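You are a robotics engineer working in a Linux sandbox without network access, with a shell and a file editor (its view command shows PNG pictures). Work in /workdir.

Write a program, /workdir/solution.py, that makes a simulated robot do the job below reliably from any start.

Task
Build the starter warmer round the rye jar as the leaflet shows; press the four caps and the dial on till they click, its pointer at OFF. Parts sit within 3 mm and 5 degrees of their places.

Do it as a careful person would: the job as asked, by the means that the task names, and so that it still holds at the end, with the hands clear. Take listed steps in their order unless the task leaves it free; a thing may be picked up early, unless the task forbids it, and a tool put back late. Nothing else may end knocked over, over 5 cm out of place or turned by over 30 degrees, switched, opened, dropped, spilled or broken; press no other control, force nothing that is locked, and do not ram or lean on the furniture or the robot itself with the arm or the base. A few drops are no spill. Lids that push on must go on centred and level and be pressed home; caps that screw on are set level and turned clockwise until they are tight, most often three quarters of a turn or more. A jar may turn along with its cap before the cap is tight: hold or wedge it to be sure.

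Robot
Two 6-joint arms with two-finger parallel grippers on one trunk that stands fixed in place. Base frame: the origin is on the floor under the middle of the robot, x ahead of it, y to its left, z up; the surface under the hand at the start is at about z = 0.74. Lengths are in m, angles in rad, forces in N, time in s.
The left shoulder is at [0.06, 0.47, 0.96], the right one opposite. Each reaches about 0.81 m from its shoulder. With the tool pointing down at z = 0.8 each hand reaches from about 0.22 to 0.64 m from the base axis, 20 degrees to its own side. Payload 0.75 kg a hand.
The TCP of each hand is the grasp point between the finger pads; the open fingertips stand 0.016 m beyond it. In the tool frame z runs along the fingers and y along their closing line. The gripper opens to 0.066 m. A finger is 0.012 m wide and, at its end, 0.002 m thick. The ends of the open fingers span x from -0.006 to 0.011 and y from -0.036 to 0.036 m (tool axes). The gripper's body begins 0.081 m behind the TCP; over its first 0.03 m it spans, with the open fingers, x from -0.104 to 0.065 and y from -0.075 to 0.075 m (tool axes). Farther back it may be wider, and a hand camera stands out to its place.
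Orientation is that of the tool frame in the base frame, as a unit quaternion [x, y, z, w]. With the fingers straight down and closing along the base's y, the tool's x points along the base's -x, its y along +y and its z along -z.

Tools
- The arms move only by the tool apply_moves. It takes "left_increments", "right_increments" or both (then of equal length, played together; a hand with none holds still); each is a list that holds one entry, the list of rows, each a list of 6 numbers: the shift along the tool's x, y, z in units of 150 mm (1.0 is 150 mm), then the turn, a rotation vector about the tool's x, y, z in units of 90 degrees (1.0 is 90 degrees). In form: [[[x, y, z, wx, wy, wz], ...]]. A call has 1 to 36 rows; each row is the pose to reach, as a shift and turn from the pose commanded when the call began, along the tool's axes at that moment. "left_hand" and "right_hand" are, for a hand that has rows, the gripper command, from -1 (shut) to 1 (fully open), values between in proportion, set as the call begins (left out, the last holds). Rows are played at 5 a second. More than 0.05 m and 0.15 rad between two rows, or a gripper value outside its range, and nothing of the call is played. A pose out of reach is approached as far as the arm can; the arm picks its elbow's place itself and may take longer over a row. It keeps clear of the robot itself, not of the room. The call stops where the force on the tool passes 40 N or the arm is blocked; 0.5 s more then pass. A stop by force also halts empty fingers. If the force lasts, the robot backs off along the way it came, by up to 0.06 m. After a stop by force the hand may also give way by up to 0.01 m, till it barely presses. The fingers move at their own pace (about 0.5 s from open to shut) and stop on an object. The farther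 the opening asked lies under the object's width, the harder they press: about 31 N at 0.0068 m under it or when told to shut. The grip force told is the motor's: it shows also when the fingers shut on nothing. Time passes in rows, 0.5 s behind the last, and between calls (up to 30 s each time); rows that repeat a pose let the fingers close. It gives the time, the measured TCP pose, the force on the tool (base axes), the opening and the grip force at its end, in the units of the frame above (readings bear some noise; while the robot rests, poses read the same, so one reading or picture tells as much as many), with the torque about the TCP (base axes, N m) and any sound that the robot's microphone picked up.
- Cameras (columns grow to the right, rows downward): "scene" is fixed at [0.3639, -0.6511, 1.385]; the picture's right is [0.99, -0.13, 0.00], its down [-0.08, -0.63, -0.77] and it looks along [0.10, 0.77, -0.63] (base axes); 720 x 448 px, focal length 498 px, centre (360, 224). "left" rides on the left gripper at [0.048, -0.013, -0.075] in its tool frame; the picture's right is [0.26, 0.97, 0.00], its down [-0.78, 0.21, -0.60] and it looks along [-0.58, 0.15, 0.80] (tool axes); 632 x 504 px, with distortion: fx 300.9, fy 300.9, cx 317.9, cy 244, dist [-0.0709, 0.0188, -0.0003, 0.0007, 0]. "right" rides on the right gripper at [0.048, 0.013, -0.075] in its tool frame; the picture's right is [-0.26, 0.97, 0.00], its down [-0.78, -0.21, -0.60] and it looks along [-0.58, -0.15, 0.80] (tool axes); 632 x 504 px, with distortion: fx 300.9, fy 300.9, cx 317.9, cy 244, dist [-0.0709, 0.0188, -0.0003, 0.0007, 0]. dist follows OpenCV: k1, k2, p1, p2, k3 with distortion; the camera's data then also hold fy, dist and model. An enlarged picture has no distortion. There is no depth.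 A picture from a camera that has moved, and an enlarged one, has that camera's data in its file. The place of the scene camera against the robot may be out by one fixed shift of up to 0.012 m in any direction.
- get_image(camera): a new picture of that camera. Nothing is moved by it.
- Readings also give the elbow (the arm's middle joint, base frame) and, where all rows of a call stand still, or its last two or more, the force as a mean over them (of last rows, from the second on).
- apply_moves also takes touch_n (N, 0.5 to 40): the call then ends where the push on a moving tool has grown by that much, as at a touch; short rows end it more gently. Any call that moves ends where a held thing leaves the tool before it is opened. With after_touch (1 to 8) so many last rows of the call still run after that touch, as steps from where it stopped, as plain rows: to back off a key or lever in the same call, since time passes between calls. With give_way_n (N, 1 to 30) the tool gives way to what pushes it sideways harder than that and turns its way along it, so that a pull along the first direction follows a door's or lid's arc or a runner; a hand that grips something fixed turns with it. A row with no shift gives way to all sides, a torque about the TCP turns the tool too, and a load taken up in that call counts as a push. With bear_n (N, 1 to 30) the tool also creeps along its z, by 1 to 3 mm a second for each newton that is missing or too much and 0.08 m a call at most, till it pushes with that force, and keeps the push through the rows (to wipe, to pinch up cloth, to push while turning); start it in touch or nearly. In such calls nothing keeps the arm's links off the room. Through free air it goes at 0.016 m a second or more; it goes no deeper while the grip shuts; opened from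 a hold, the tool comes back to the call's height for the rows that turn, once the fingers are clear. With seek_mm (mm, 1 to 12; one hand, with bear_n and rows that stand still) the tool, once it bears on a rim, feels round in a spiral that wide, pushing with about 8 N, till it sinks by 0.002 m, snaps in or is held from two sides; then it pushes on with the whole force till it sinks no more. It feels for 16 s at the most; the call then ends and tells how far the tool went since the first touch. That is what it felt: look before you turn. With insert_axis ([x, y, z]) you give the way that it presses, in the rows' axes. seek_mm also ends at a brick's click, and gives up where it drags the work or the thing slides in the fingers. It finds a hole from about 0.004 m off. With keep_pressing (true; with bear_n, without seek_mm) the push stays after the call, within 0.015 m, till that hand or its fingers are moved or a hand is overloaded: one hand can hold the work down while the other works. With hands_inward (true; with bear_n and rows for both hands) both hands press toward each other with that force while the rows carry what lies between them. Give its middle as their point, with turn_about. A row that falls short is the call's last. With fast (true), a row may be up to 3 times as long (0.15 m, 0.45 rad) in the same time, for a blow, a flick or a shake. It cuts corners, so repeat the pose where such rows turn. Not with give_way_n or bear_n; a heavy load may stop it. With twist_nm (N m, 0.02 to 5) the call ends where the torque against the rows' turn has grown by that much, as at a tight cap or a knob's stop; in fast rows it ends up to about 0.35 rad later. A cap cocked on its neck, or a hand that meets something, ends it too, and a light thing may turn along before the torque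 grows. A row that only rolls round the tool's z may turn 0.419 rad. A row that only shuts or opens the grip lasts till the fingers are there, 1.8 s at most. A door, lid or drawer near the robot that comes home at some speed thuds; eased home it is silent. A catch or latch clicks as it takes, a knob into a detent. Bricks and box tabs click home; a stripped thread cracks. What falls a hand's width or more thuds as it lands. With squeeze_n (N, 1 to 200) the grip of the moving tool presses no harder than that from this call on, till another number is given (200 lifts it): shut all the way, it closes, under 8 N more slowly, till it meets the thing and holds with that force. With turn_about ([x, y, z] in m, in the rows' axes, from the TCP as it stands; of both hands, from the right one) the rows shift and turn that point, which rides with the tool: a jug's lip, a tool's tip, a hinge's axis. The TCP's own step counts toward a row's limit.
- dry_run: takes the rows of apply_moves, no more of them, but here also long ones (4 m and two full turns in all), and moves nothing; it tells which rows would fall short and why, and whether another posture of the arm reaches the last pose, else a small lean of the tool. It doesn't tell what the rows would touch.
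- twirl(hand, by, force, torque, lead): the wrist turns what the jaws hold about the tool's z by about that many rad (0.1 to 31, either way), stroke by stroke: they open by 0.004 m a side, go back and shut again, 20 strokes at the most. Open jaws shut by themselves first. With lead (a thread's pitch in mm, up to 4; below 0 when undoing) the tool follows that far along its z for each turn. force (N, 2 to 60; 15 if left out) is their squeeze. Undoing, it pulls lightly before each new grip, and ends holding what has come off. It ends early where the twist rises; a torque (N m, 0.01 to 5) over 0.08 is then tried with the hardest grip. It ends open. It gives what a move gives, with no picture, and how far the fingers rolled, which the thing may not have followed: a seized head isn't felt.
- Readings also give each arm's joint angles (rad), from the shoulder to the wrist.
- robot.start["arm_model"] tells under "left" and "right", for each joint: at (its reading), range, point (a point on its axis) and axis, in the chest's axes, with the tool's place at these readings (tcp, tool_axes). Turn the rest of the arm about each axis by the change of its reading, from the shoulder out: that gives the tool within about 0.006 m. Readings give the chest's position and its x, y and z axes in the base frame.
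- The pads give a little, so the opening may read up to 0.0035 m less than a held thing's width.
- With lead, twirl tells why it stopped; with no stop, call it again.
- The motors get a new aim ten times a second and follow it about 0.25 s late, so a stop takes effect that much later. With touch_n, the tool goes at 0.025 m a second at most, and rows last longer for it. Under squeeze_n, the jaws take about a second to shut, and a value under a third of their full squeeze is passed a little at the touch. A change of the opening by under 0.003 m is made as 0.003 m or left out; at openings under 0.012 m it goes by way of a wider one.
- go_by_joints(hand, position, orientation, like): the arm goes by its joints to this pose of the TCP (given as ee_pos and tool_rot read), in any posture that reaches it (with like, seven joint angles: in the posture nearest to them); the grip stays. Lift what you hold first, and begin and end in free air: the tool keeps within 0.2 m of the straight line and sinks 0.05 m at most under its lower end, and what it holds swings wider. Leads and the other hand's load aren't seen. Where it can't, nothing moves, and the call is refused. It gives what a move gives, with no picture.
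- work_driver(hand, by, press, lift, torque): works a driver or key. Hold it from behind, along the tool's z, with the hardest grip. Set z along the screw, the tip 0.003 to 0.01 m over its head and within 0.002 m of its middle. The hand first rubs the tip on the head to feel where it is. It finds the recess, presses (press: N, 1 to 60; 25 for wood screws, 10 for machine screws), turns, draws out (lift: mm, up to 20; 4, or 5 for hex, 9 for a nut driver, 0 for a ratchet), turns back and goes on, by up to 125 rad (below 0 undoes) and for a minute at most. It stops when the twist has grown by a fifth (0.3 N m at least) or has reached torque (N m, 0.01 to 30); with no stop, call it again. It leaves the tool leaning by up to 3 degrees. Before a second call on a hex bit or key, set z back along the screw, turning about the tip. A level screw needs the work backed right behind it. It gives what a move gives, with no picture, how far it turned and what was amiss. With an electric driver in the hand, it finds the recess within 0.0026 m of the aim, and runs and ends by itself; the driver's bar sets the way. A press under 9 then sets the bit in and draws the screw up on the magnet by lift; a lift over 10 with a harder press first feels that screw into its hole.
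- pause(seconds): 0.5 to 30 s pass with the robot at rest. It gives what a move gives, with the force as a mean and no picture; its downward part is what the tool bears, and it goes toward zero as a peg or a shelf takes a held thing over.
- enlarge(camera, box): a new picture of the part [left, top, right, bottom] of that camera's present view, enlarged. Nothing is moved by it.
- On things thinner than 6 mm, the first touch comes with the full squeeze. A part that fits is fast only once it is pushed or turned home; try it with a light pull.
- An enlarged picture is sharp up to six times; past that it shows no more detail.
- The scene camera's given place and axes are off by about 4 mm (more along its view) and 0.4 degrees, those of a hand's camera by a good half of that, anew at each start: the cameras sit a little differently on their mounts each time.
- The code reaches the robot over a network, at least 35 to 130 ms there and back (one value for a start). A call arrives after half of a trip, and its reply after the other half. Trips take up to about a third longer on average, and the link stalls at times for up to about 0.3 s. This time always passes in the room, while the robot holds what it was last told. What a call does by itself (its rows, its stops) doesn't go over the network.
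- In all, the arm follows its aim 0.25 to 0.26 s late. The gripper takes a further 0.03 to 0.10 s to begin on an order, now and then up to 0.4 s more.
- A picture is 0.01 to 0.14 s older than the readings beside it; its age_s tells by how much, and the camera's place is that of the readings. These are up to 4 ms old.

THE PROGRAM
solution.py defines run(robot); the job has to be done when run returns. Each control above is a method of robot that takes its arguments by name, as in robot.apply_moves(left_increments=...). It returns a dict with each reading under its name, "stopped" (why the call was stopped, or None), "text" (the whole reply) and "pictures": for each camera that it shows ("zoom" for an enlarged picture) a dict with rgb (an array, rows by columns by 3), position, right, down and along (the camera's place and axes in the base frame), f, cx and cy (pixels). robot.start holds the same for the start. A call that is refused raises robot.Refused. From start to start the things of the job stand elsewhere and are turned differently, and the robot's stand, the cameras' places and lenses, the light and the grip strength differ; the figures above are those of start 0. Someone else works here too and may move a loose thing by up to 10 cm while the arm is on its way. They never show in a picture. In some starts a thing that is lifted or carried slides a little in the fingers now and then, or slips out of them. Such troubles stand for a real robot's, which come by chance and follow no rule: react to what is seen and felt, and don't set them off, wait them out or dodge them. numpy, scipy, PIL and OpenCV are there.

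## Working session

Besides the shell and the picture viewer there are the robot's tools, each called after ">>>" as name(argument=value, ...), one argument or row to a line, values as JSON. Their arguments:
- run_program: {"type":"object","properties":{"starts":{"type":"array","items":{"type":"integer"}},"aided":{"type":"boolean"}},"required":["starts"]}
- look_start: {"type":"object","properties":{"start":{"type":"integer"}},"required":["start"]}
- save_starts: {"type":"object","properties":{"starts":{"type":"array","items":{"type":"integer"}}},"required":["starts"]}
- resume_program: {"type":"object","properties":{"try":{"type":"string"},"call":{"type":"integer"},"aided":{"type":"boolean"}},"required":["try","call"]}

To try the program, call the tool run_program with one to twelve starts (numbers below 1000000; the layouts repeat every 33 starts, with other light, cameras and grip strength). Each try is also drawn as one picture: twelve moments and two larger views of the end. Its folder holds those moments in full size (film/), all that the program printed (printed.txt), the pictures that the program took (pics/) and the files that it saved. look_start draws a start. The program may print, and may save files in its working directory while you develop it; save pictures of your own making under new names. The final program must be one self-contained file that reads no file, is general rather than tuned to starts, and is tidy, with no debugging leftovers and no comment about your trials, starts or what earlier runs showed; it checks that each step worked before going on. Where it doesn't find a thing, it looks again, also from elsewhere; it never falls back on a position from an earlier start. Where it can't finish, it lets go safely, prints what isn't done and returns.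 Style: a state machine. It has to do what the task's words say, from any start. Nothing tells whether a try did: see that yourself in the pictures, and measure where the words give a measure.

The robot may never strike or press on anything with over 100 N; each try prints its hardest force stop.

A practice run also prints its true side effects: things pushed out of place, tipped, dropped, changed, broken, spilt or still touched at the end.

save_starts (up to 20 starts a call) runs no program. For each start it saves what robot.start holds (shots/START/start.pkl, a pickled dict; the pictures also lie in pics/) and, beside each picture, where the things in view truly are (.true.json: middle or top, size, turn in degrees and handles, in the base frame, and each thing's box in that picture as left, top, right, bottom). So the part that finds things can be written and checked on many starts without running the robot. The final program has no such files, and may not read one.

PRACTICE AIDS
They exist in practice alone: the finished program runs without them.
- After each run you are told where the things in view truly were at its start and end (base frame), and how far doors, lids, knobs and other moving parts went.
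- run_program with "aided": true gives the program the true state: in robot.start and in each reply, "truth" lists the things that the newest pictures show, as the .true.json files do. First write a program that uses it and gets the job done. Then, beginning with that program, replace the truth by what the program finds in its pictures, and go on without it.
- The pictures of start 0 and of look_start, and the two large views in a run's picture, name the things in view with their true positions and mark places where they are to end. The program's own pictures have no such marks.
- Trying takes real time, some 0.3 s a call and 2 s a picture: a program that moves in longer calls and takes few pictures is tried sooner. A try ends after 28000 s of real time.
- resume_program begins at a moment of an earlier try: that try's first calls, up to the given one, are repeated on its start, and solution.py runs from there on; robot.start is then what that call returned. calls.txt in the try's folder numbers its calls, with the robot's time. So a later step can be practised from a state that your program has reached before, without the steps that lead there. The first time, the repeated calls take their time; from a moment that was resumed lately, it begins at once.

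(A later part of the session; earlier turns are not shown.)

```bash
cd /workdir && ls && wc -l src/*.py && cat build.py
```

```text
build.py
dev.py
exp
lab.py
mont.py
pics
plot.py
runs
shots
solution.py
src
start0
tmp
tools.py
  129 src/a_head.py
  204 src/b_arm.py
  213 src/c_view.py
   43 src/d_parts.py
  143 src/e_bench.py
  732 total
import sys,glob
src=''.join(open(f).read() for f in sorted(glob.glob('/workdir/src/*.py')))
if sys.argv[1]!='final':
    src+=open('/workdir/dev.py').read()+'\n'+open(sys.argv[1]).read()
open('/workdir/solution.py','w').write(src)
compile(src,'solution.py','exec'); print(len(src.split('\n')),'lines')
```

```bash
cd /workdir && cat src/a_head.py src/b_arm.py
```

```text
"""Builds the starter warmer round the rye jar, in the leaflet's order.

Lengths are in metres and angles in radians. A pose is a 4 x 4 matrix in the robot's base frame.
"""
from dataclasses import dataclass

import cv2
import numpy as np
from scipy.optimize import least_squares
from scipy.spatial import ConvexHull
from scipy.spatial.transform import Rotation

cv2.setNumThreads(1)

MM = 0.001
DEG = np.pi / 180
UP = np.array([0.0, 0.0, 1.0])
TABLE = 0.74


class Setback(Exception):
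    """A step did not work; the state machine decides whether to try it again."""


# ---------------------------------------------------------------- poses

def rot(vector):
    return cv2.Rodrigues(np.asarray(vector, float))[0]


def rotvec(matrix):
    return Rotation.from_matrix(matrix).as_rotvec()


def pose(turn=np.eye(3), place=(0, 0, 0)):
    result = np.eye(4)
    result[:3, :3], result[:3, 3] = turn, place
    return result


def flat(x=0.0, y=0.0, z=0.0, yaw=0.0):
    return pose(rot([0, 0, yaw]), (x, y, z))


def inverse(frame):
    return pose(frame[:3, :3].T, -frame[:3, :3].T @ frame[:3, 3])


def twist(six):
    return pose(rot(six[3:]), six[:3])


def untwist(frame):
    return np.r_[frame[:3, 3], rotvec(frame[:3, :3])]


def carry(frame, points):
    return np.asarray(points) @ frame[:3, :3].T + frame[:3, 3]


def raised(frame, height):
    return flat(z=height) @ frame


def yaw_of(frame):
    return np.arctan2(frame[1, 0] - frame[0, 1], frame[0, 0] + frame[1, 1])


def lean_of(frame):
    return np.arccos(np.clip(frame[2, 2], -1, 1))


def wrap(angle, period=2 * np.pi):
    return (angle + period / 2) % period - period / 2


def unit(vectors):
    return vectors / (np.linalg.norm(vectors, axis=-1, keepdims=True) + 1e-12)


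def apart(a, b):
    """Distance between two poses, seen from above."""
    return np.linalg.norm(a[:2, 3] - b[:2, 3])


def pointing_down(place, yaw, tilt=0.0):
    """Tool pose whose camera faces along yaw; tilt swings the fingers that way too."""
    return pose(rot([0, 0, yaw]) @ np.diag([-1.0, 1.0, -1.0]) @ rot([0, -tilt, 0]), place)


# ---------------------------------------------------------------- solids

class Solid:
    """A convex body that can stand in the way of the hand or of a line of sight."""

    def __init__(self, corners):
        self.corners = np.asarray(corners, float)
        self.planes = np.unique(ConvexHull(self.corners).equations.round(7), axis=0)

    def at(self, frame):
        moved = object.__new__(Solid)
        normals = self.planes[:, :3] @ frame[:3, :3].T
        moved.corners = carry(frame, self.corners)
        moved.planes = np.c_[normals, self.planes[:, 3] - normals @ frame[:3, 3]]
        return moved

    def gap(self, points):
        return (points @ self.planes[:, :3].T + self.planes[:, 3]).max(-1)

    def hides(self, eye, points, margin):
        normals, start = self.planes[:, :3], self.planes[:, :3] @ eye + self.planes[:, 3] - margin
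        rate = (points - eye) @ normals.T
        cross = -start / np.where(abs(rate) < 1e-12, 1e-12, rate)
        enter = np.where(rate < 0, cross, 0).max(-1)
        leave = np.where(rate >= 0, cross, 1).min(-1)
        return np.maximum(enter, 0) < np.minimum(leave, 1)


def block(x0, x1, y0, y1, z0, z1):
    return Solid([(x, y, z) for x in (x0, x1) for y in (y0, y1) for z in (z0, z1)])


def slab(half_x, half_y, z0, z1):
    return block(-half_x, half_x, -half_y, half_y, z0, z1)


def drum(radius, z0, z1, x=0.0, y=0.0):
    turns = np.arange(16) * np.pi / 8
    return Solid([(x + radius * np.cos(a), y + radius * np.sin(a), z) for a in turns for z in (z0, z1)])


# ---------------------------------------------------------------- arms

UPPER_ARM = np.array([0.05955, 0.0, 0.3])
FOREARM = 0.3
HAND = 0.1998
FINGERTIP = 0.016
WIDEST = 0.066
LOWEST_JOINTS = np.array([-2.9, -1.6, 0.45, -2.6, 0.3, -2.9])
HIGHEST_JOINTS = np.array([2.9, 1.15, 2.9, 2.6, 2.1, 2.9])
ROW_SHIFT, ROW_TURN, MOST_ROWS = 0.045, 0.14, 36
ERRORS = np.array([0.012] * 3 + [0.05] * 3 + [0.002] * 3 + [0.004] * 3 + [0.003, 0.003, 0.0015, 0.005, 0.005])


def finger(sign, opening):
    """One finger in the tool frame, as rings of (z, x from, x to, thickness)."""
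    rings = ((FINGERTIP, -0.006, 0.007, 0.002), (-0.016, -0.009, 0.016, 0.012), (-0.052, -0.013, 0.03, 0.02),
             (-0.081, -0.016, 0.03, 0.024))
    return np.array([(x, sign * (opening / 2 + y), z) for z, x0, x1, thick in rings for x in (x0, x1)
                     for y in (0, thick)])


def hand_points(opening):
    """Points on the fingers, the gripper's body, its camera and the wrist, in the tool frame."""
    points = []
    for sign in (-1, 1):
        rings = finger(sign, opening).reshape(-1, 4, 3)
        for near, far in zip(rings, rings[1:]):
            points += [near + share * (far - near) for share in np.arange(5) / 5]
    body = [(x, y, -0.081) for x in np.linspace(-0.045, 0.045, 7) for y in np.linspace(-0.075, 0.075, 11)]
    bracket = [(x, y, -0.09) for x in np.linspace(-0.104, -0.06, 4) for y in np.linspace(-0.03, 0.03, 5)]
    camera = [(x, y, z) for x, z in ((0.04, -0.066), (0.065, -0.078), (0.065, -0.11)) for y in np.linspace(-0.03, 0.03, 5)]
    wrist = [(x, y, z) for z in np.linspace(-0.11, -0.23, 6) for x in (-0.04, 0.04) for y in (-0.04, 0, 0.04)]
    return np.vstack(points + [body, bracket, camera, wrist])


class Arm:
    """One arm: its kinematics with the encoder errors taken out, and moves that allow for its friction."""

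    def __init__(self, robot, name):
        self.robot, self.name = robot, name
        self.side = side = 1 if name == "left" else -1
        self.shoulder = np.array([0.06, 0.47 * side, 0.96])
        self.axes = np.array([[0, 0, -side], [0, 1, 0], [0, 1, 0], [0, 0, -side], [0, 1, 0], [0, 0, -side]], float)
        self.links = np.array([self.shoulder, (0, 0, 0), UPPER_ARM, (0, 0, FOREARM), (0, 0, 0), (0, 0, 0)])
        lens = [[0.2561 * side, 0.9666, 0], [-0.7757, 0.2055 * side, -0.5966], [-0.5768, 0.1528 * side, 0.8025]]
        self.drawn_mount = pose(rot(rotvec(np.transpose(lens))), (0.0478, -0.0128 * side, -0.0747))
        self.correct(np.zeros(len(ERRORS)))
        # A joint starts to move once its aim leads its reading by more than this band.
        self.band = np.array([[-1.8, -28, -4, 3 * side - 1.5, -8, -2.5], [1.8, 6, 10, 3 * side + 1.5, 0, 2.5]]) / 1000
        self.lead = np.zeros(6)
        self.read(robot.start)

    def correct(self, errors):
        """Takes on estimates of the encoder offsets and of how the camera and the shoulder are seated."""
        self.errors, self.offsets = errors, errors[:6]
        self.mount = self.drawn_mount @ twist(errors[6:12])
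        self.root = flat(*self.shoulder) @ twist(np.r_[errors[12:], 0]) @ flat(*-self.shoulder)

    def chain(self, joints):
        frame, frames = np.eye(4), []
        for axis, link, angle in zip(self.axes, self.links, joints):
            frame = frame @ pose(rot(axis * angle), link)
            frames.append(frame)
        return np.array(frames), frame @ flat(z=HAND)

    def forward(self, joints):
        return self.chain(joints)[1]

    def jacobian(self, joints):
        frames, tool = self.chain(joints)
        axes = np.einsum("nij,nj->ni", frames[:, :3, :3], self.axes)
        return np.r_[np.cross(axes, tool[:3, 3] - frames[:, :3, 3]).T, axes.T]

    def solve(self, tool):
        """The joint readings that put the tool truly at this pose, or None where it is out of reach."""
        tool = inverse(self.root) @ tool
        wrist = tool[:3, 3] - HAND * tool[:3, 2] - self.shoulder
        upper, crook = np.linalg.norm(UPPER_ARM), np.arctan2(UPPER_ARM[0], UPPER_ARM[2])
        cosine = (wrist @ wrist - upper ** 2 - FOREARM ** 2) / (2 * upper * FOREARM)
        if abs(cosine) > 1:
            return None
        bend, bearing = np.arccos(cosine), np.arctan2(wrist[1], wrist[0])
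        lift = np.arctan2(np.hypot(*wrist[:2]), wrist[2]) - np.arctan2(FOREARM * np.sin(bend), upper + FOREARM * cosine)
        rest = (rot([0, 0, bearing]) @ rot([0, lift + bend, 0])).T @ tool[:3, :3]
        joints = np.array([-self.side * bearing, lift - crook, bend + crook,
                           -self.side * np.arctan2(rest[1, 2], rest[0, 2]), np.arccos(np.clip(rest[2, 2], -1, 1)),
                           -self.side * np.arctan2(rest[2, 1], -rest[2, 0])]) - self.offsets
        return joints if (joints > LOWEST_JOINTS).all() and (joints < HIGHEST_JOINTS).all() else None

    def drawn_in(self, tool, most=0.3):
        """Joint readings for the nearest pose toward the shoulder that is within reach, or None."""
        inward = unit(self.shoulder[:2] - tool[:2, 3])
        for distance in np.arange(0, most, 0.004):
            joints = self.solve(flat(*inward * distance) @ tool)
            if joints is not None:
                return joints

    def points(self, joints, hand):
        """Where points given in the tool frame, and the underside of the forearm, lie at these readings."""
        frames, tool = self.chain(joints + self.offsets)
        forearm = np.linspace(frames[2, :3, 3], frames[3, :3, 3], 12) - 0.04 * UP
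        return carry(self.root, np.vstack([carry(tool, hand), forearm]))

    def read(self, reply):
        """Takes in a reply. The joint angles are coarse, so the finer tool pose corrects them."""
        coarse = np.delete(reply[self.name + "_joint angles"], 2)
        tool, slope = self.forward(coarse), self.jacobian(coarse)
        turn = Rotation.from_quat(reply[self.name + "_tool_rot"]).as_matrix()
        miss = np.r_[reply[self.name + "_ee_pos"] - tool[:3, 3], rotvec(turn @ tool[:3, :3].T)]
        noise = np.diag([0.1] * 3 + [0.7] * 3) ** 2 / 0.6 ** 2
        self.joints = coarse + slope.T @ np.linalg.solve(slope @ slope.T + noise, miss)
        self.opening = reply[self.name + "_opening"]
        self.force = np.array(reply[self.name + "_wrist_force"])

    def tool_at(self, joints):
        return self.root @ self.forward(joints + self.offsets)

    @property
    def tool(self):
        return self.tool_at(self.joints)

    def bearing(self, place):
        return np.arctan2(place[1] - self.shoulder[1], place[0] - self.shoulder[0])

    def play(self, aims, opening=None, **options):
        """Plays rows given as joint aims, and keeps track of how far the aim leads each joint."""
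        start, before = self.joints + self.lead, self.joints
        origin = inverse(self.forward(start))
        units = np.array([0.15] * 3 + [np.pi / 2] * 3)
        options[self.name + "_increments"] = [[(untwist(origin @ self.forward(aim)) / units).tolist() for aim in aims]]
        if opening is not None:
            options[self.name + "_hand"] = float(np.clip(2 * opening / WIDEST - 1, -1, 1))
        reply = self.robot.apply_moves(**options)
        self.read(reply)
        if reply["stopped"]:
            self.lead = self.band.mean(0)
            return reply
        self.lead = np.clip(aims[-1] - self.joints, *self.band)
        last_leg = np.sign(aims[-1] - ([start] + list(aims))[-min(len(aims) + 1, 4)])
        sliding = (self.joints - before) * last_leg > 0.01
        self.lead = np.where(sliding, np.where(last_leg > 0, self.band[1], self.band[0]), self.lead)
        return reply

    def aims_along(self, path):
        """Joint aims that make the readings follow a path, with each joint's dead band taken up."""
        aims, previous, lead = [], self.joints, self.lead
        for joints in path:
            share = np.clip((joints - previous) / 0.001, -1, 1)
            share = np.where(abs(share) < 0.3, 0, share)
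            lead = lead + abs(share) * (np.where(share > 0, self.band[1], self.band[0]) - lead)
            aims.append(joints + lead)
            previous = joints
        return aims

    def rows_along(self, path, stride=ROW_SHIFT, rest=0):
        """Aims along a path, filled in so that no row is too long."""
        rows, previous = [], self.joints + self.lead
        for aim in self.aims_along(path):
            steps = np.array([self.jacobian(joints) @ (aim - previous) for joints in np.linspace(previous, aim, 4)])
            count = int((np.linalg.norm(steps.reshape(-1, 2, 3), axis=2) / [stride, ROW_TURN]).max()) + 1
            rows += [previous + (aim - previous) * (k + 1) / count for k in range(count)]
            previous = aim
        return rows + rows[-1:] * rest

    def follow(self, path, stride=ROW_SHIFT, rest=0, **options):
        """Goes along a path of joint readings; a stop ends it and is left to the caller."""
        rows = self.rows_along(path, stride, rest)
        for first in range(0, len(rows), MOST_ROWS):
            reply = self.play(rows[first:first + MOST_ROWS], **options)
            if reply["stopped"]:
                break
        return reply

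    def line(self, start, goal, stride=0.035):
        """Joint readings along a straight line between two tool poses, or None where it leaves the reach."""
        shift, turn = goal[:3, 3] - start[:3, 3], rotvec(goal[:3, :3] @ start[:3, :3].T)
        count = int(max(np.linalg.norm(shift) / stride, np.linalg.norm(turn) / 0.12)) + 1
        path = [self.solve(pose(rot(turn * k / count) @ start[:3, :3], start[:3, 3] + shift * k / count))
                for k in range(1, count + 1)]
        return None if any(joints is None for joints in path) else path

    def shift(self, goal, stride=0.035, **options):
        path = self.line(self.tool, goal, stride)
        if path is None:
            raise Setback(f"the {self.name} arm cannot reach {goal[:3, 3].round(3)}")
        return self.follow(path, **options)

    def grip(self, opening, rows=4, **options):
        return self.play([self.joints + self.lead] * rows, opening, **options)

    def rest(self, seconds=0.5):
        reply = self.robot.pause(seconds=seconds)
        self.read(reply)
        return reply

    def looking(self, eye, target, yaw):
        """Tool pose that shows the target above the fingers, from a camera at eye that faces along yaw."""
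        sight = self.mount[:3, :3] @ unit(np.array([0.0, -0.42, 1.0]))
        level, wanted = pointing_down((0, 0, 0), yaw)[:3, :3], unit(np.subtract(target, eye))
        axis = np.cross(level @ sight, wanted)
        turn = rot(unit(axis) * np.arctan2(np.linalg.norm(axis), wanted @ level @ sight)) @ level
        return pose(turn, eye - turn @ self.mount[:3, 3])
```

```bash
cd /workdir && cat src/c_view.py src/d_parts.py src/e_bench.py
```

```text
# ---------------------------------------------------------------- pictures

class View:
    """A picture with the pose of its camera. Its features are per-pixel measures of colour."""

    def __init__(self, picture, arm=None):
        self.rgb = np.asarray(picture["rgb"])
        self.size = np.array(self.rgb.shape[1::-1])
        self.focal, self.centre = picture["f"], np.array([picture["cx"], picture["cy"]])
        self.distortion = picture.get("dist")
        axes = np.stack([picture["right"], picture["down"], picture["along"]], 1)
        self.told = pose(rot(rotvec(axes)), picture["position"])
        self.arm, self.white, self.features = arm, np.ones(3), {}
        if arm:
            self.joints, self.opening = arm.joints, arm.opening
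        self.place()

    def place(self):
        """Sets the camera's pose by what is now known of its arm."""
        self.frame, self.fingers = self.told, []
        if self.arm:
            self.tool = self.arm.tool_at(self.joints)
            self.frame = self.tool @ self.arm.mount
            self.fingers = [Solid(finger(sign, self.opening)).at(self.tool) for sign in (-1, 1)]
        self.eye = self.frame[:3, 3]

    def pixels(self, points):
        seen = (points - self.eye) @ self.frame[:3, :3]
        depth = np.maximum(seen[..., 2], 1e-3)
        x, y = seen[..., 0] / depth, seen[..., 1] / depth
        if self.distortion is not None:
            k1, k2, p1, p2, k3 = self.distortion
            r2 = np.minimum(x * x + y * y, 4)
            gain = 1 + r2 * (k1 + r2 * (k2 + r2 * k3))
            x, y = x * gain + 2 * p1 * x * y + p2 * (r2 + 2 * x * x), y * gain + p1 * (r2 + 2 * y * y) + 2 * p2 * x * y
        return np.stack([x, y], -1) * self.focal + self.centre

    def shows(self, points, screens=(), margin=0.002):
        """Which points lie in the picture and behind neither a finger nor one of the screens."""
        pixels = self.pixels(points)
        shown = ((pixels > 3) & (pixels < self.size - 4)).all(-1)
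        for solid in self.fingers:
            shown &= ~solid.hides(self.eye, points, margin)
        for solid, extra in screens:
            shown &= ~solid.hides(self.eye, points, extra)
        return shown

    def feature(self, name):
        if name not in self.features:
            if len(self.features) > 3:
                self.features.clear()
            self.features[name] = colour_feature(self.rgb.astype("f4") / self.white.astype("f4"), name)
        return self.features[name]


def colour_feature(rgb, name):
    red, green, blue = rgb[..., 0], rgb[..., 1], rgb[..., 2]
    if name == "blue":
        return np.ascontiguousarray(blue)
    total = red + green + blue
    if name == "light":
        return total / 3
    raise ValueError(name)


def sample(image, pixels):
    pixels = np.clip(pixels, -1e4, 1e4).astype("f4")
    return cv2.remap(image, pixels[..., 0], pixels[..., 1], cv2.INTER_LINEAR, borderMode=cv2.BORDER_REPLICATE)


def nearest_edges(image, pixels, normals, signs, reach):
    """Offset along each normal to the best edge of the given sign (0: either), and that edge's strength."""
    steps = np.arange(-reach - 2, reach + 2.01, 0.5)
    across = pixels[:, None] + steps[None, :, None] * normals[:, None]
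    along = (normals[:, ::-1] * [-1, 1])[:, None]
    profile = sum(sample(image, across + k * along) for k in (-1.5, -0.5, 0.5, 1.5)) / 4
    slope = (profile[:, 4:] - profile[:, :-4] + profile[:, 3:-1] - profile[:, 1:-3]) / 3
    slope = np.where(signs[:, None] == 0, abs(slope), slope * signs[:, None])
    inner, steps = slope[:, 1:-1], steps[3:-3]
    merit = np.where((inner >= slope[:, :-2]) & (inner > slope[:, 2:]), inner, 0) * np.exp(-0.5 * (steps / reach) ** 2)
    best, rows = merit.argmax(1), np.arange(len(pixels))
    before, peak, after = (slope[rows, best + k] for k in range(3))
    finer = np.clip(0.5 * (before - after) / np.minimum(before - 2 * peak + after, -1e-6), -1, 1)
    return steps[best] + 0.5 * finer, np.where(merit.max(1) > 0, peak, 0)


# An outline is a list of (feature, sign, rows of point and tangent). With sign 1 the feature is
# higher on the tangent's left as the camera sees it, with -1 lower, with 0 either.

def segment(start, end, count):
    start, end = np.array(start, float), np.array(end, float)
    shares = (np.arange(count)[:, None] + 0.5) / count
    return np.c_[start + shares * (end - start), np.tile(unit(end - start), (count, 1))]


def rectangle(x0, x1, y0, y1, z, trim, spacing):
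    """The sides of a level rectangle without its corners, anticlockwise from above."""
    sides = (((x0 + trim, y0), (x1 - trim, y0)), ((x1, y0 + trim), (x1, y1 - trim)),
             ((x1 - trim, y1), (x0 + trim, y1)), ((x0, y1 - trim), (x0, y0 + trim)))
    return np.vstack([segment((*a, z), (*b, z), max(2, round(np.hypot(*np.subtract(a, b)) / spacing)))
                      for a, b in sides])


def arc(radius, z, first=0.0, last=2 * np.pi, count=48, x=0.0, y=0.0):
    turns = first + (last - first) * (np.arange(count) + 0.5) / count
    cos, sin, way = np.cos(turns), np.sin(turns), np.sign(last - first)
    return np.c_[x + radius * cos, y + radius * sin, np.full(count, z), -sin * way, cos * way, np.zeros(count)]


@dataclass
class Fit:
    frame: np.ndarray
    support: float  # the share of the outline in view that was found in the pictures
    count: int  # how many outline points were found
    information: np.ndarray


def measure(view, outline, frame, reach, screens):
    """Looks for an outline's edges near where a pose puts them; reach is in pixels."""
    found = []
    for name, sign, rows in outline(carry(inverse(frame), view.eye)):
        rows = rows[view.shows(carry(frame, rows[:, :3]), screens)]
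        if len(rows):
            points = carry(frame, rows[:, :3])
            pixels = view.pixels(points)
            tangents = unit(view.pixels(points + 1e-4 * rows[:, 3:] @ frame[:3, :3].T) - pixels)
            normals = tangents[:, ::-1] * [1, -1]
            offsets, strengths = nearest_edges(view.feature(name), pixels, normals, np.full(len(rows), sign), reach)
            found.append(np.c_[rows[:, :3], pixels + offsets[:, None] * normals, normals, strengths])
    return np.vstack(found) if found else np.zeros((0, 8))


def fit(views, outline, guess, spread, reaches, screens=(), prior=None):
    """Moves a pose till its outline lies on the pictures' edges.

    spread is how far the pose may lie from the prior (by default the guess), along and about its own
    axes; reaches are the search distances of the passes, in metres.
    """
    frame, prior = guess, guess if prior is None else prior
    stiffness = np.diag(1 / np.square(spread))
    for reach in reaches:
        marks = []
        for view in views:
            pixels = np.clip(reach * view.focal / np.linalg.norm(frame[:3, 3] - view.eye), 1.5, 40)
            marks.append((view, pixels, measure(view, outline, frame, pixels, screens)))
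        for _ in range(4):
            information, pull, count, total = np.zeros((6, 6)), np.zeros(6), 0, 0
            for view, pixels, rows in marks:
                total += len(rows)
                rows = rows[rows[:, 7] > 1.5]
                points, normals = carry(frame, rows[:, :3]), rows[:, 5:7]
                here = view.pixels(points)
                miss = ((here - rows[:, 3:5]) * normals).sum(1)
                slope = np.stack([((view.pixels(points + 1e-5 * axis) - here) * normals).sum(1) / 1e-5
                                  for axis in frame[:3, :3].T], 1)
                slope = np.c_[slope, np.cross(rows[:, :3], slope)]
                weight = 1 / (1 + (miss / (0.3 * pixels)) ** 2) ** 2 / (0.7 + 0.15 * pixels) ** 2
                information += slope.T @ (slope * weight[:, None])
                pull += slope.T @ (weight * miss)
                count += int((abs(miss) < 0.4 * pixels).sum())
            pull += stiffness @ untwist(inverse(prior) @ frame)
            frame = frame @ twist(-np.linalg.solve(information + stiffness, pull))
    return Fit(frame, count / max(total, 1), count, information)


class Grid:
    """A level patch of the room, as a picture from above: columns along x, rows along y."""

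    def __init__(self, x0, x1, y0, y1, cell):
        self.xs, self.ys, self.cell = np.arange(x0, x1, cell), np.arange(y0, y1, cell), cell

    def points(self, z):
        x, y = np.meshgrid(self.xs, self.ys)
        return np.stack([x, y, np.full_like(x, z)], -1)

    def seen(self, view, image, z):
        """What a view's image shows at each cell at height z, and where it shows anything."""
        points = self.points(z)
        shown = view.shows(points[::3, ::3], margin=0.004).repeat(3, 0).repeat(3, 1)
        return sample(image, view.pixels(points)), shown[:len(self.ys), :len(self.xs)]

    def stencil(self, half, yaw=0.0):
        """The x and y of a square of cells, in axes turned by yaw."""
        steps = np.arange(-int(half / self.cell), int(half / self.cell) + 1) * self.cell
        x, y = np.meshgrid(steps, steps)
        return x * np.cos(yaw) + y * np.sin(yaw), y * np.cos(yaw) - x * np.sin(yaw)

    def peaks(self, score, count, distance):
        """The highest cells of a score, each at least so far from the others, as (score, row, column)."""
        score, found = score.copy(), []
        for _ in range(count):
            row, column = np.unravel_index(score.argmax(), score.shape)
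            found.append((score[row, column], row, column))
            cv2.circle(score, (int(column), int(row)), int(distance / self.cell), -1e9, -1)
        return found


def spread_over(image, stencil):
    return cv2.filter2D(image.astype("f4"), -1, stencil.astype("f4"), borderType=cv2.BORDER_CONSTANT)


def likeness(image, shown, pattern, area):
    """Normalised correlation of a pattern over its area with the shown part of an image."""
    shown = shown.astype("f4")
    image = (image - image.mean()) / (image.std() + 1e-6) * shown
    cells = spread_over(shown, area) + 1e-3
    sum_image, sum_pattern = spread_over(image, area), spread_over(shown, pattern * area)
    both = spread_over(image, pattern * area) - sum_image * sum_pattern / cells
    own = spread_over(image * image, area) - sum_image ** 2 / cells
    other = spread_over(shown, pattern ** 2 * area) - sum_pattern ** 2 / cells
    return np.where(cells > 0.6 * area.sum(), both / np.sqrt(np.maximum(own * other, 1)), 0)


# ---------------------------------------------------------------- the kit

BASE_TOP = 0.772
CORNERS = 0.05 * np.array([(1, 1), (-1, 1), (-1, -1), (1, -1)])


class Base:
    """Its frame lies in the middle of the ring, on the top face, with the dial's panel toward -y."""
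    solid = block(-0.068, 0.068, -0.125, 0.068, TABLE - BASE_TOP, 0)

    @staticmethod
    def outline(eye):
        sockets = [rectangle(x - 0.0095, x + 0.0095, y - 0.0095, y + 0.0095, 0, 0.002, 0.004) for x, y in CORNERS]
        return [("blue", 1, rectangle(-0.068, 0.068, -0.125, 0.068, 0, 0.01, 0.005)),
                ("blue", -1, rectangle(-0.0618, 0.0618, -0.12, -0.0663, 0, 0.003, 0.006)),
                ("blue", -1, np.vstack(sockets))]

    @staticmethod
    def pattern(x, y):
        """How the base looks from above in blue light, and the area that the pattern covers."""
        socket = (abs(abs(x) - 0.05) < 0.0095) & (abs(abs(y) - 0.05) < 0.0095)
        panel = (abs(x) < 0.062) & (abs(y + 0.093) < 0.027)
        beyond = np.maximum(abs(x) - 0.068, abs(y + 0.0285) - 0.0965)
        return (beyond < 0) * (1 - 0.9 * socket - 0.25 * panel), 1.0 * (beyond < 0.015)


def find_base(view, middle, half):
    """The base as one picture shows it, allowing for a camera whose pose is known only roughly."""
    grid = Grid(middle[0] - half, middle[0] + half, middle[1] - half, middle[1] + half, 0.004)
    image, shown = grid.seen(view, cv2.GaussianBlur(view.feature("blue"), (0, 0), view.focal / 300), BASE_TOP)
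    yaws = np.arange(0, 360, 6) * DEG
    scores = np.array([likeness(image, shown, *Base.pattern(*grid.stencil(0.165, yaw))) for yaw in yaws])
    fits = []
    for sector in np.split(np.arange(len(yaws)), 6):
        for score, row, column in grid.peaks(scores[sector].max(0), 2, 0.05):
            if score > 0.6 * scores.max():
                yaw = yaws[sector[scores[sector, row, column].argmax()]]
                fits.append(fit([view], Base.outline, flat(grid.xs[column], grid.ys[row], BASE_TOP, yaw),
                                [0.03] * 3 + [0.1] * 3, np.array([10, 7, 4, 2.5, 1.5, 1]) * MM))
    best = max(fits, key=lambda found: found.count * found.support, default=None)
    return best if best and best.support > 0.65 and best.count > 90 else None


# ---------------------------------------------------------------- the bench

TABLE_TOP = block(0, 1.2, -1, 1, 0.6, TABLE)
UNSURVEYED = block(0.2, 0.75, -0.6, 0.6, TABLE, 0.885)
NEIGHBOURS = [block(0.2, 1, 0.5, 1, TABLE, 0.86), block(0.2, 1, -1, -0.42, TABLE, 0.84)]
LEAFLET = Solid([(x, y, z) for x, z in ((0.71, TABLE), (0.84, 1.05), (1.0, TABLE)) for y in (-1, 1)])


def clearance(points, solids):
    return min(solid.gap(points).min() for solid in solids)


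class Bench:
    """What is known of the things on the table, and the means to look at them and to move among them."""

    def __init__(self, robot):
        self.robot = robot
        self.left, self.right = self.arms = Arm(robot, "left"), Arm(robot, "right")
        self.lenses = {arm: robot.start["pictures"][arm.name] for arm in self.arms}
        self.base = None
        self.sightings = []

    def obstacles(self):
        return [TABLE_TOP, LEAFLET, UNSURVEYED] + NEIGHBOURS

    # ---- moving

    def route(self, arm, start, goal, load=None):
        """The lowest way up, across and down between two sets of joint readings that keeps clear."""
        hand, solids = hand_points(arm.opening), self.obstacles()
        hand = hand if load is None else np.vstack([hand, load])

        def room(path):
            return clearance(np.vstack([arm.points(joints, hand) for joints in path]), solids)

        def rise(joints, height):
            tool = arm.tool_at(joints)
            count = int(np.ceil(max(height - tool[2, 3], 0) / 0.03))
            return [joints] + [arm.drawn_in(raised(tool, (height - tool[2, 3]) * (k + 1) / count)) for k in range(count)]

        ends = min(room([start]), room([goal]))
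        best = None
        for height in np.arange(min(arm.tool_at(start)[2, 3], arm.tool_at(goal)[2, 3]), 1.12, 0.025):
            up, down = rise(start, height), rise(goal, height)[::-1]
            if any(joints is None for joints in up + down):
                break
            across = list(np.linspace(up[-1], down[0], int(abs(down[0] - up[-1]).max() / 0.04) + 2))
            free = min(room(across) - 0.01, room(up + down))
            if best is None or free > best[0]:
                best = free, up[1:] + up[-1:] * (len(up) > 1) + across[-1:] * (1 + (len(down) > 1)) + down[1:]
            if free > min(0.015, ends - 0.001):
                break
        return best[1] if best and best[0] > min(0, ends - 0.011) else None

    def travel(self, arm, goal, **options):
        path = None if goal is None else self.route(arm, arm.joints, goal)
        if path is None:
            raise Setback(f"no clear way for the {arm.name} arm")
        reply = arm.follow(path, rest=1, **options)
        if reply["stopped"]:
            raise Setback(f"the {arm.name} arm was stopped on its way: {reply['stopped']}")

    def park(self, arm):
        self.travel(arm, arm.solve(pointing_down((0.33, 0.45 * arm.side, 1.06), 0)))

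    # ---- looking

    def picture(self, arm, around=None, margin=0.02):
        """A new picture from a hand at rest; enlarged, where points are given, to what lies round them."""
        if around is None:
            return View(self.robot.get_image(camera=arm.name)["pictures"][arm.name], arm)
        whole = View(self.lenses[arm], arm)
        pixels = whole.pixels(around)
        pad = margin * whole.focal / np.linalg.norm(around.mean(0) - whole.eye)
        low, high = np.clip(pixels.min(0) - pad, 0, whole.size), np.clip(pixels.max(0) + pad, 0, whole.size)
        size = whole.size * np.clip(((high - low) / whole.size).max(), 1 / 5, 1)
        corner = np.clip((low + high - size) / 2, 0, whole.size - size)
        box = [int(round(value)) for value in (*corner, *corner + size)]
        return View(self.robot.enlarge(camera=arm.name, box=box)["pictures"]["zoom"], arm)

    def face(self, arm, target, height, away=0.0, round_by=0.0, turn=0.0, **options):
        """Shows a point to a hand's camera, from a height over it and some way toward the shoulder."""
        bearing = arm.bearing(target)
        for extra in np.arange(0, 0.3, 0.02):
            eye = target + height * UP - rot([0, 0, bearing + round_by]) @ [away, 0, 0] - rot([0, 0, bearing]) @ [extra, 0, 0]
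            joints = arm.solve(arm.looking(eye, target, bearing + turn))
            if joints is not None and clearance(arm.points(joints, hand_points(arm.opening)), self.obstacles()) > 0.015:
                self.travel(arm, joints, **options)
                arm.rest()
                return True
        return False

    # ---- calibration

    def search_base(self):
        for arm, x, y in ((self.left, 0.46, 0.08), (self.left, 0.56, 0.1), (self.left, 0.38, 0.02),
                          (self.right, 0.5, -0.1), (self.left, 0.48, 0.25), (self.right, 0.4, -0.2)):
            if self.face(arm, np.array([x, y, BASE_TOP]), 0.36, 0.1, opening=0):
                found = find_base(self.picture(arm), (x, y), 0.3)
                if found:
                    self.base = flat(*found.frame[:2, 3], BASE_TOP, yaw_of(found.frame))
                    return
        raise Setback("the base is not in sight")

    def sight_base(self, arm):
        """Measures the base from several postures of an arm, and corrects the arm's errors by them."""
        middle = carry(self.base, [0, -0.0285, 0])
        postures = ((0.32, 0.1, 0, 0), (0.25, 0.14, 70, -50), (0.25, 0.05, 0, -115), (0.24, 0.24, 0, -20),
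                    (0.3, 0.18, -60, -30), (0.25, 0.14, -70, 60), (0.25, 0.05, 0, 115), (0.3, 0.18, 60, 40))
        seen = 0
        for height, away, round_by, turn in postures:
            if not self.face(arm, middle, height, away, round_by * DEG, turn * DEG, opening=0):
                continue
            view = self.picture(arm, Base.solid.at(self.base).corners, 0.015 if seen > 2 else 0.04)
            found = find_base(view, middle, 0.2)
            if found:
                seen += 1
                spread = np.linalg.inv(found.information) + np.diag([0.2 * MM] * 3 + [0.0007] * 3) ** 2
                self.sightings.append((arm, view.joints, inverse(view.frame) @ found.frame,
                                       np.linalg.cholesky(np.linalg.inv(spread)).T))
                misses = self.calibrate()
        if seen < 5:
            raise Setback(f"the {arm.name} camera does not see the base well enough")
        return misses

    def calibrate(self):
        """Finds the encoder offsets, camera mounts and base pose that explain all sightings of the base."""
        spreads = np.r_[ERRORS, ERRORS, 1, 1, 10]
        first = self.base

        def misses(values):
            for arm, errors in zip(self.arms, (values * spreads)[:-3].reshape(2, -1)):
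                arm.correct(errors)
            self.base = first @ flat(*values[-3:-1], 0, values[-1] * spreads[-1])
            return np.array([weight @ untwist(inverse(arm.tool_at(joints) @ arm.mount @ seen) @ self.base)
                             for arm, joints, seen, weight in self.sightings])

        values = np.r_[self.left.errors, self.right.errors, 0, 0, 0] / spreads
        values = least_squares(lambda values: np.r_[misses(values).ravel(), values], values, x_scale="jac",
                               loss="soft_l1", f_scale=2, max_nfev=12).x
        return misses(values)
```

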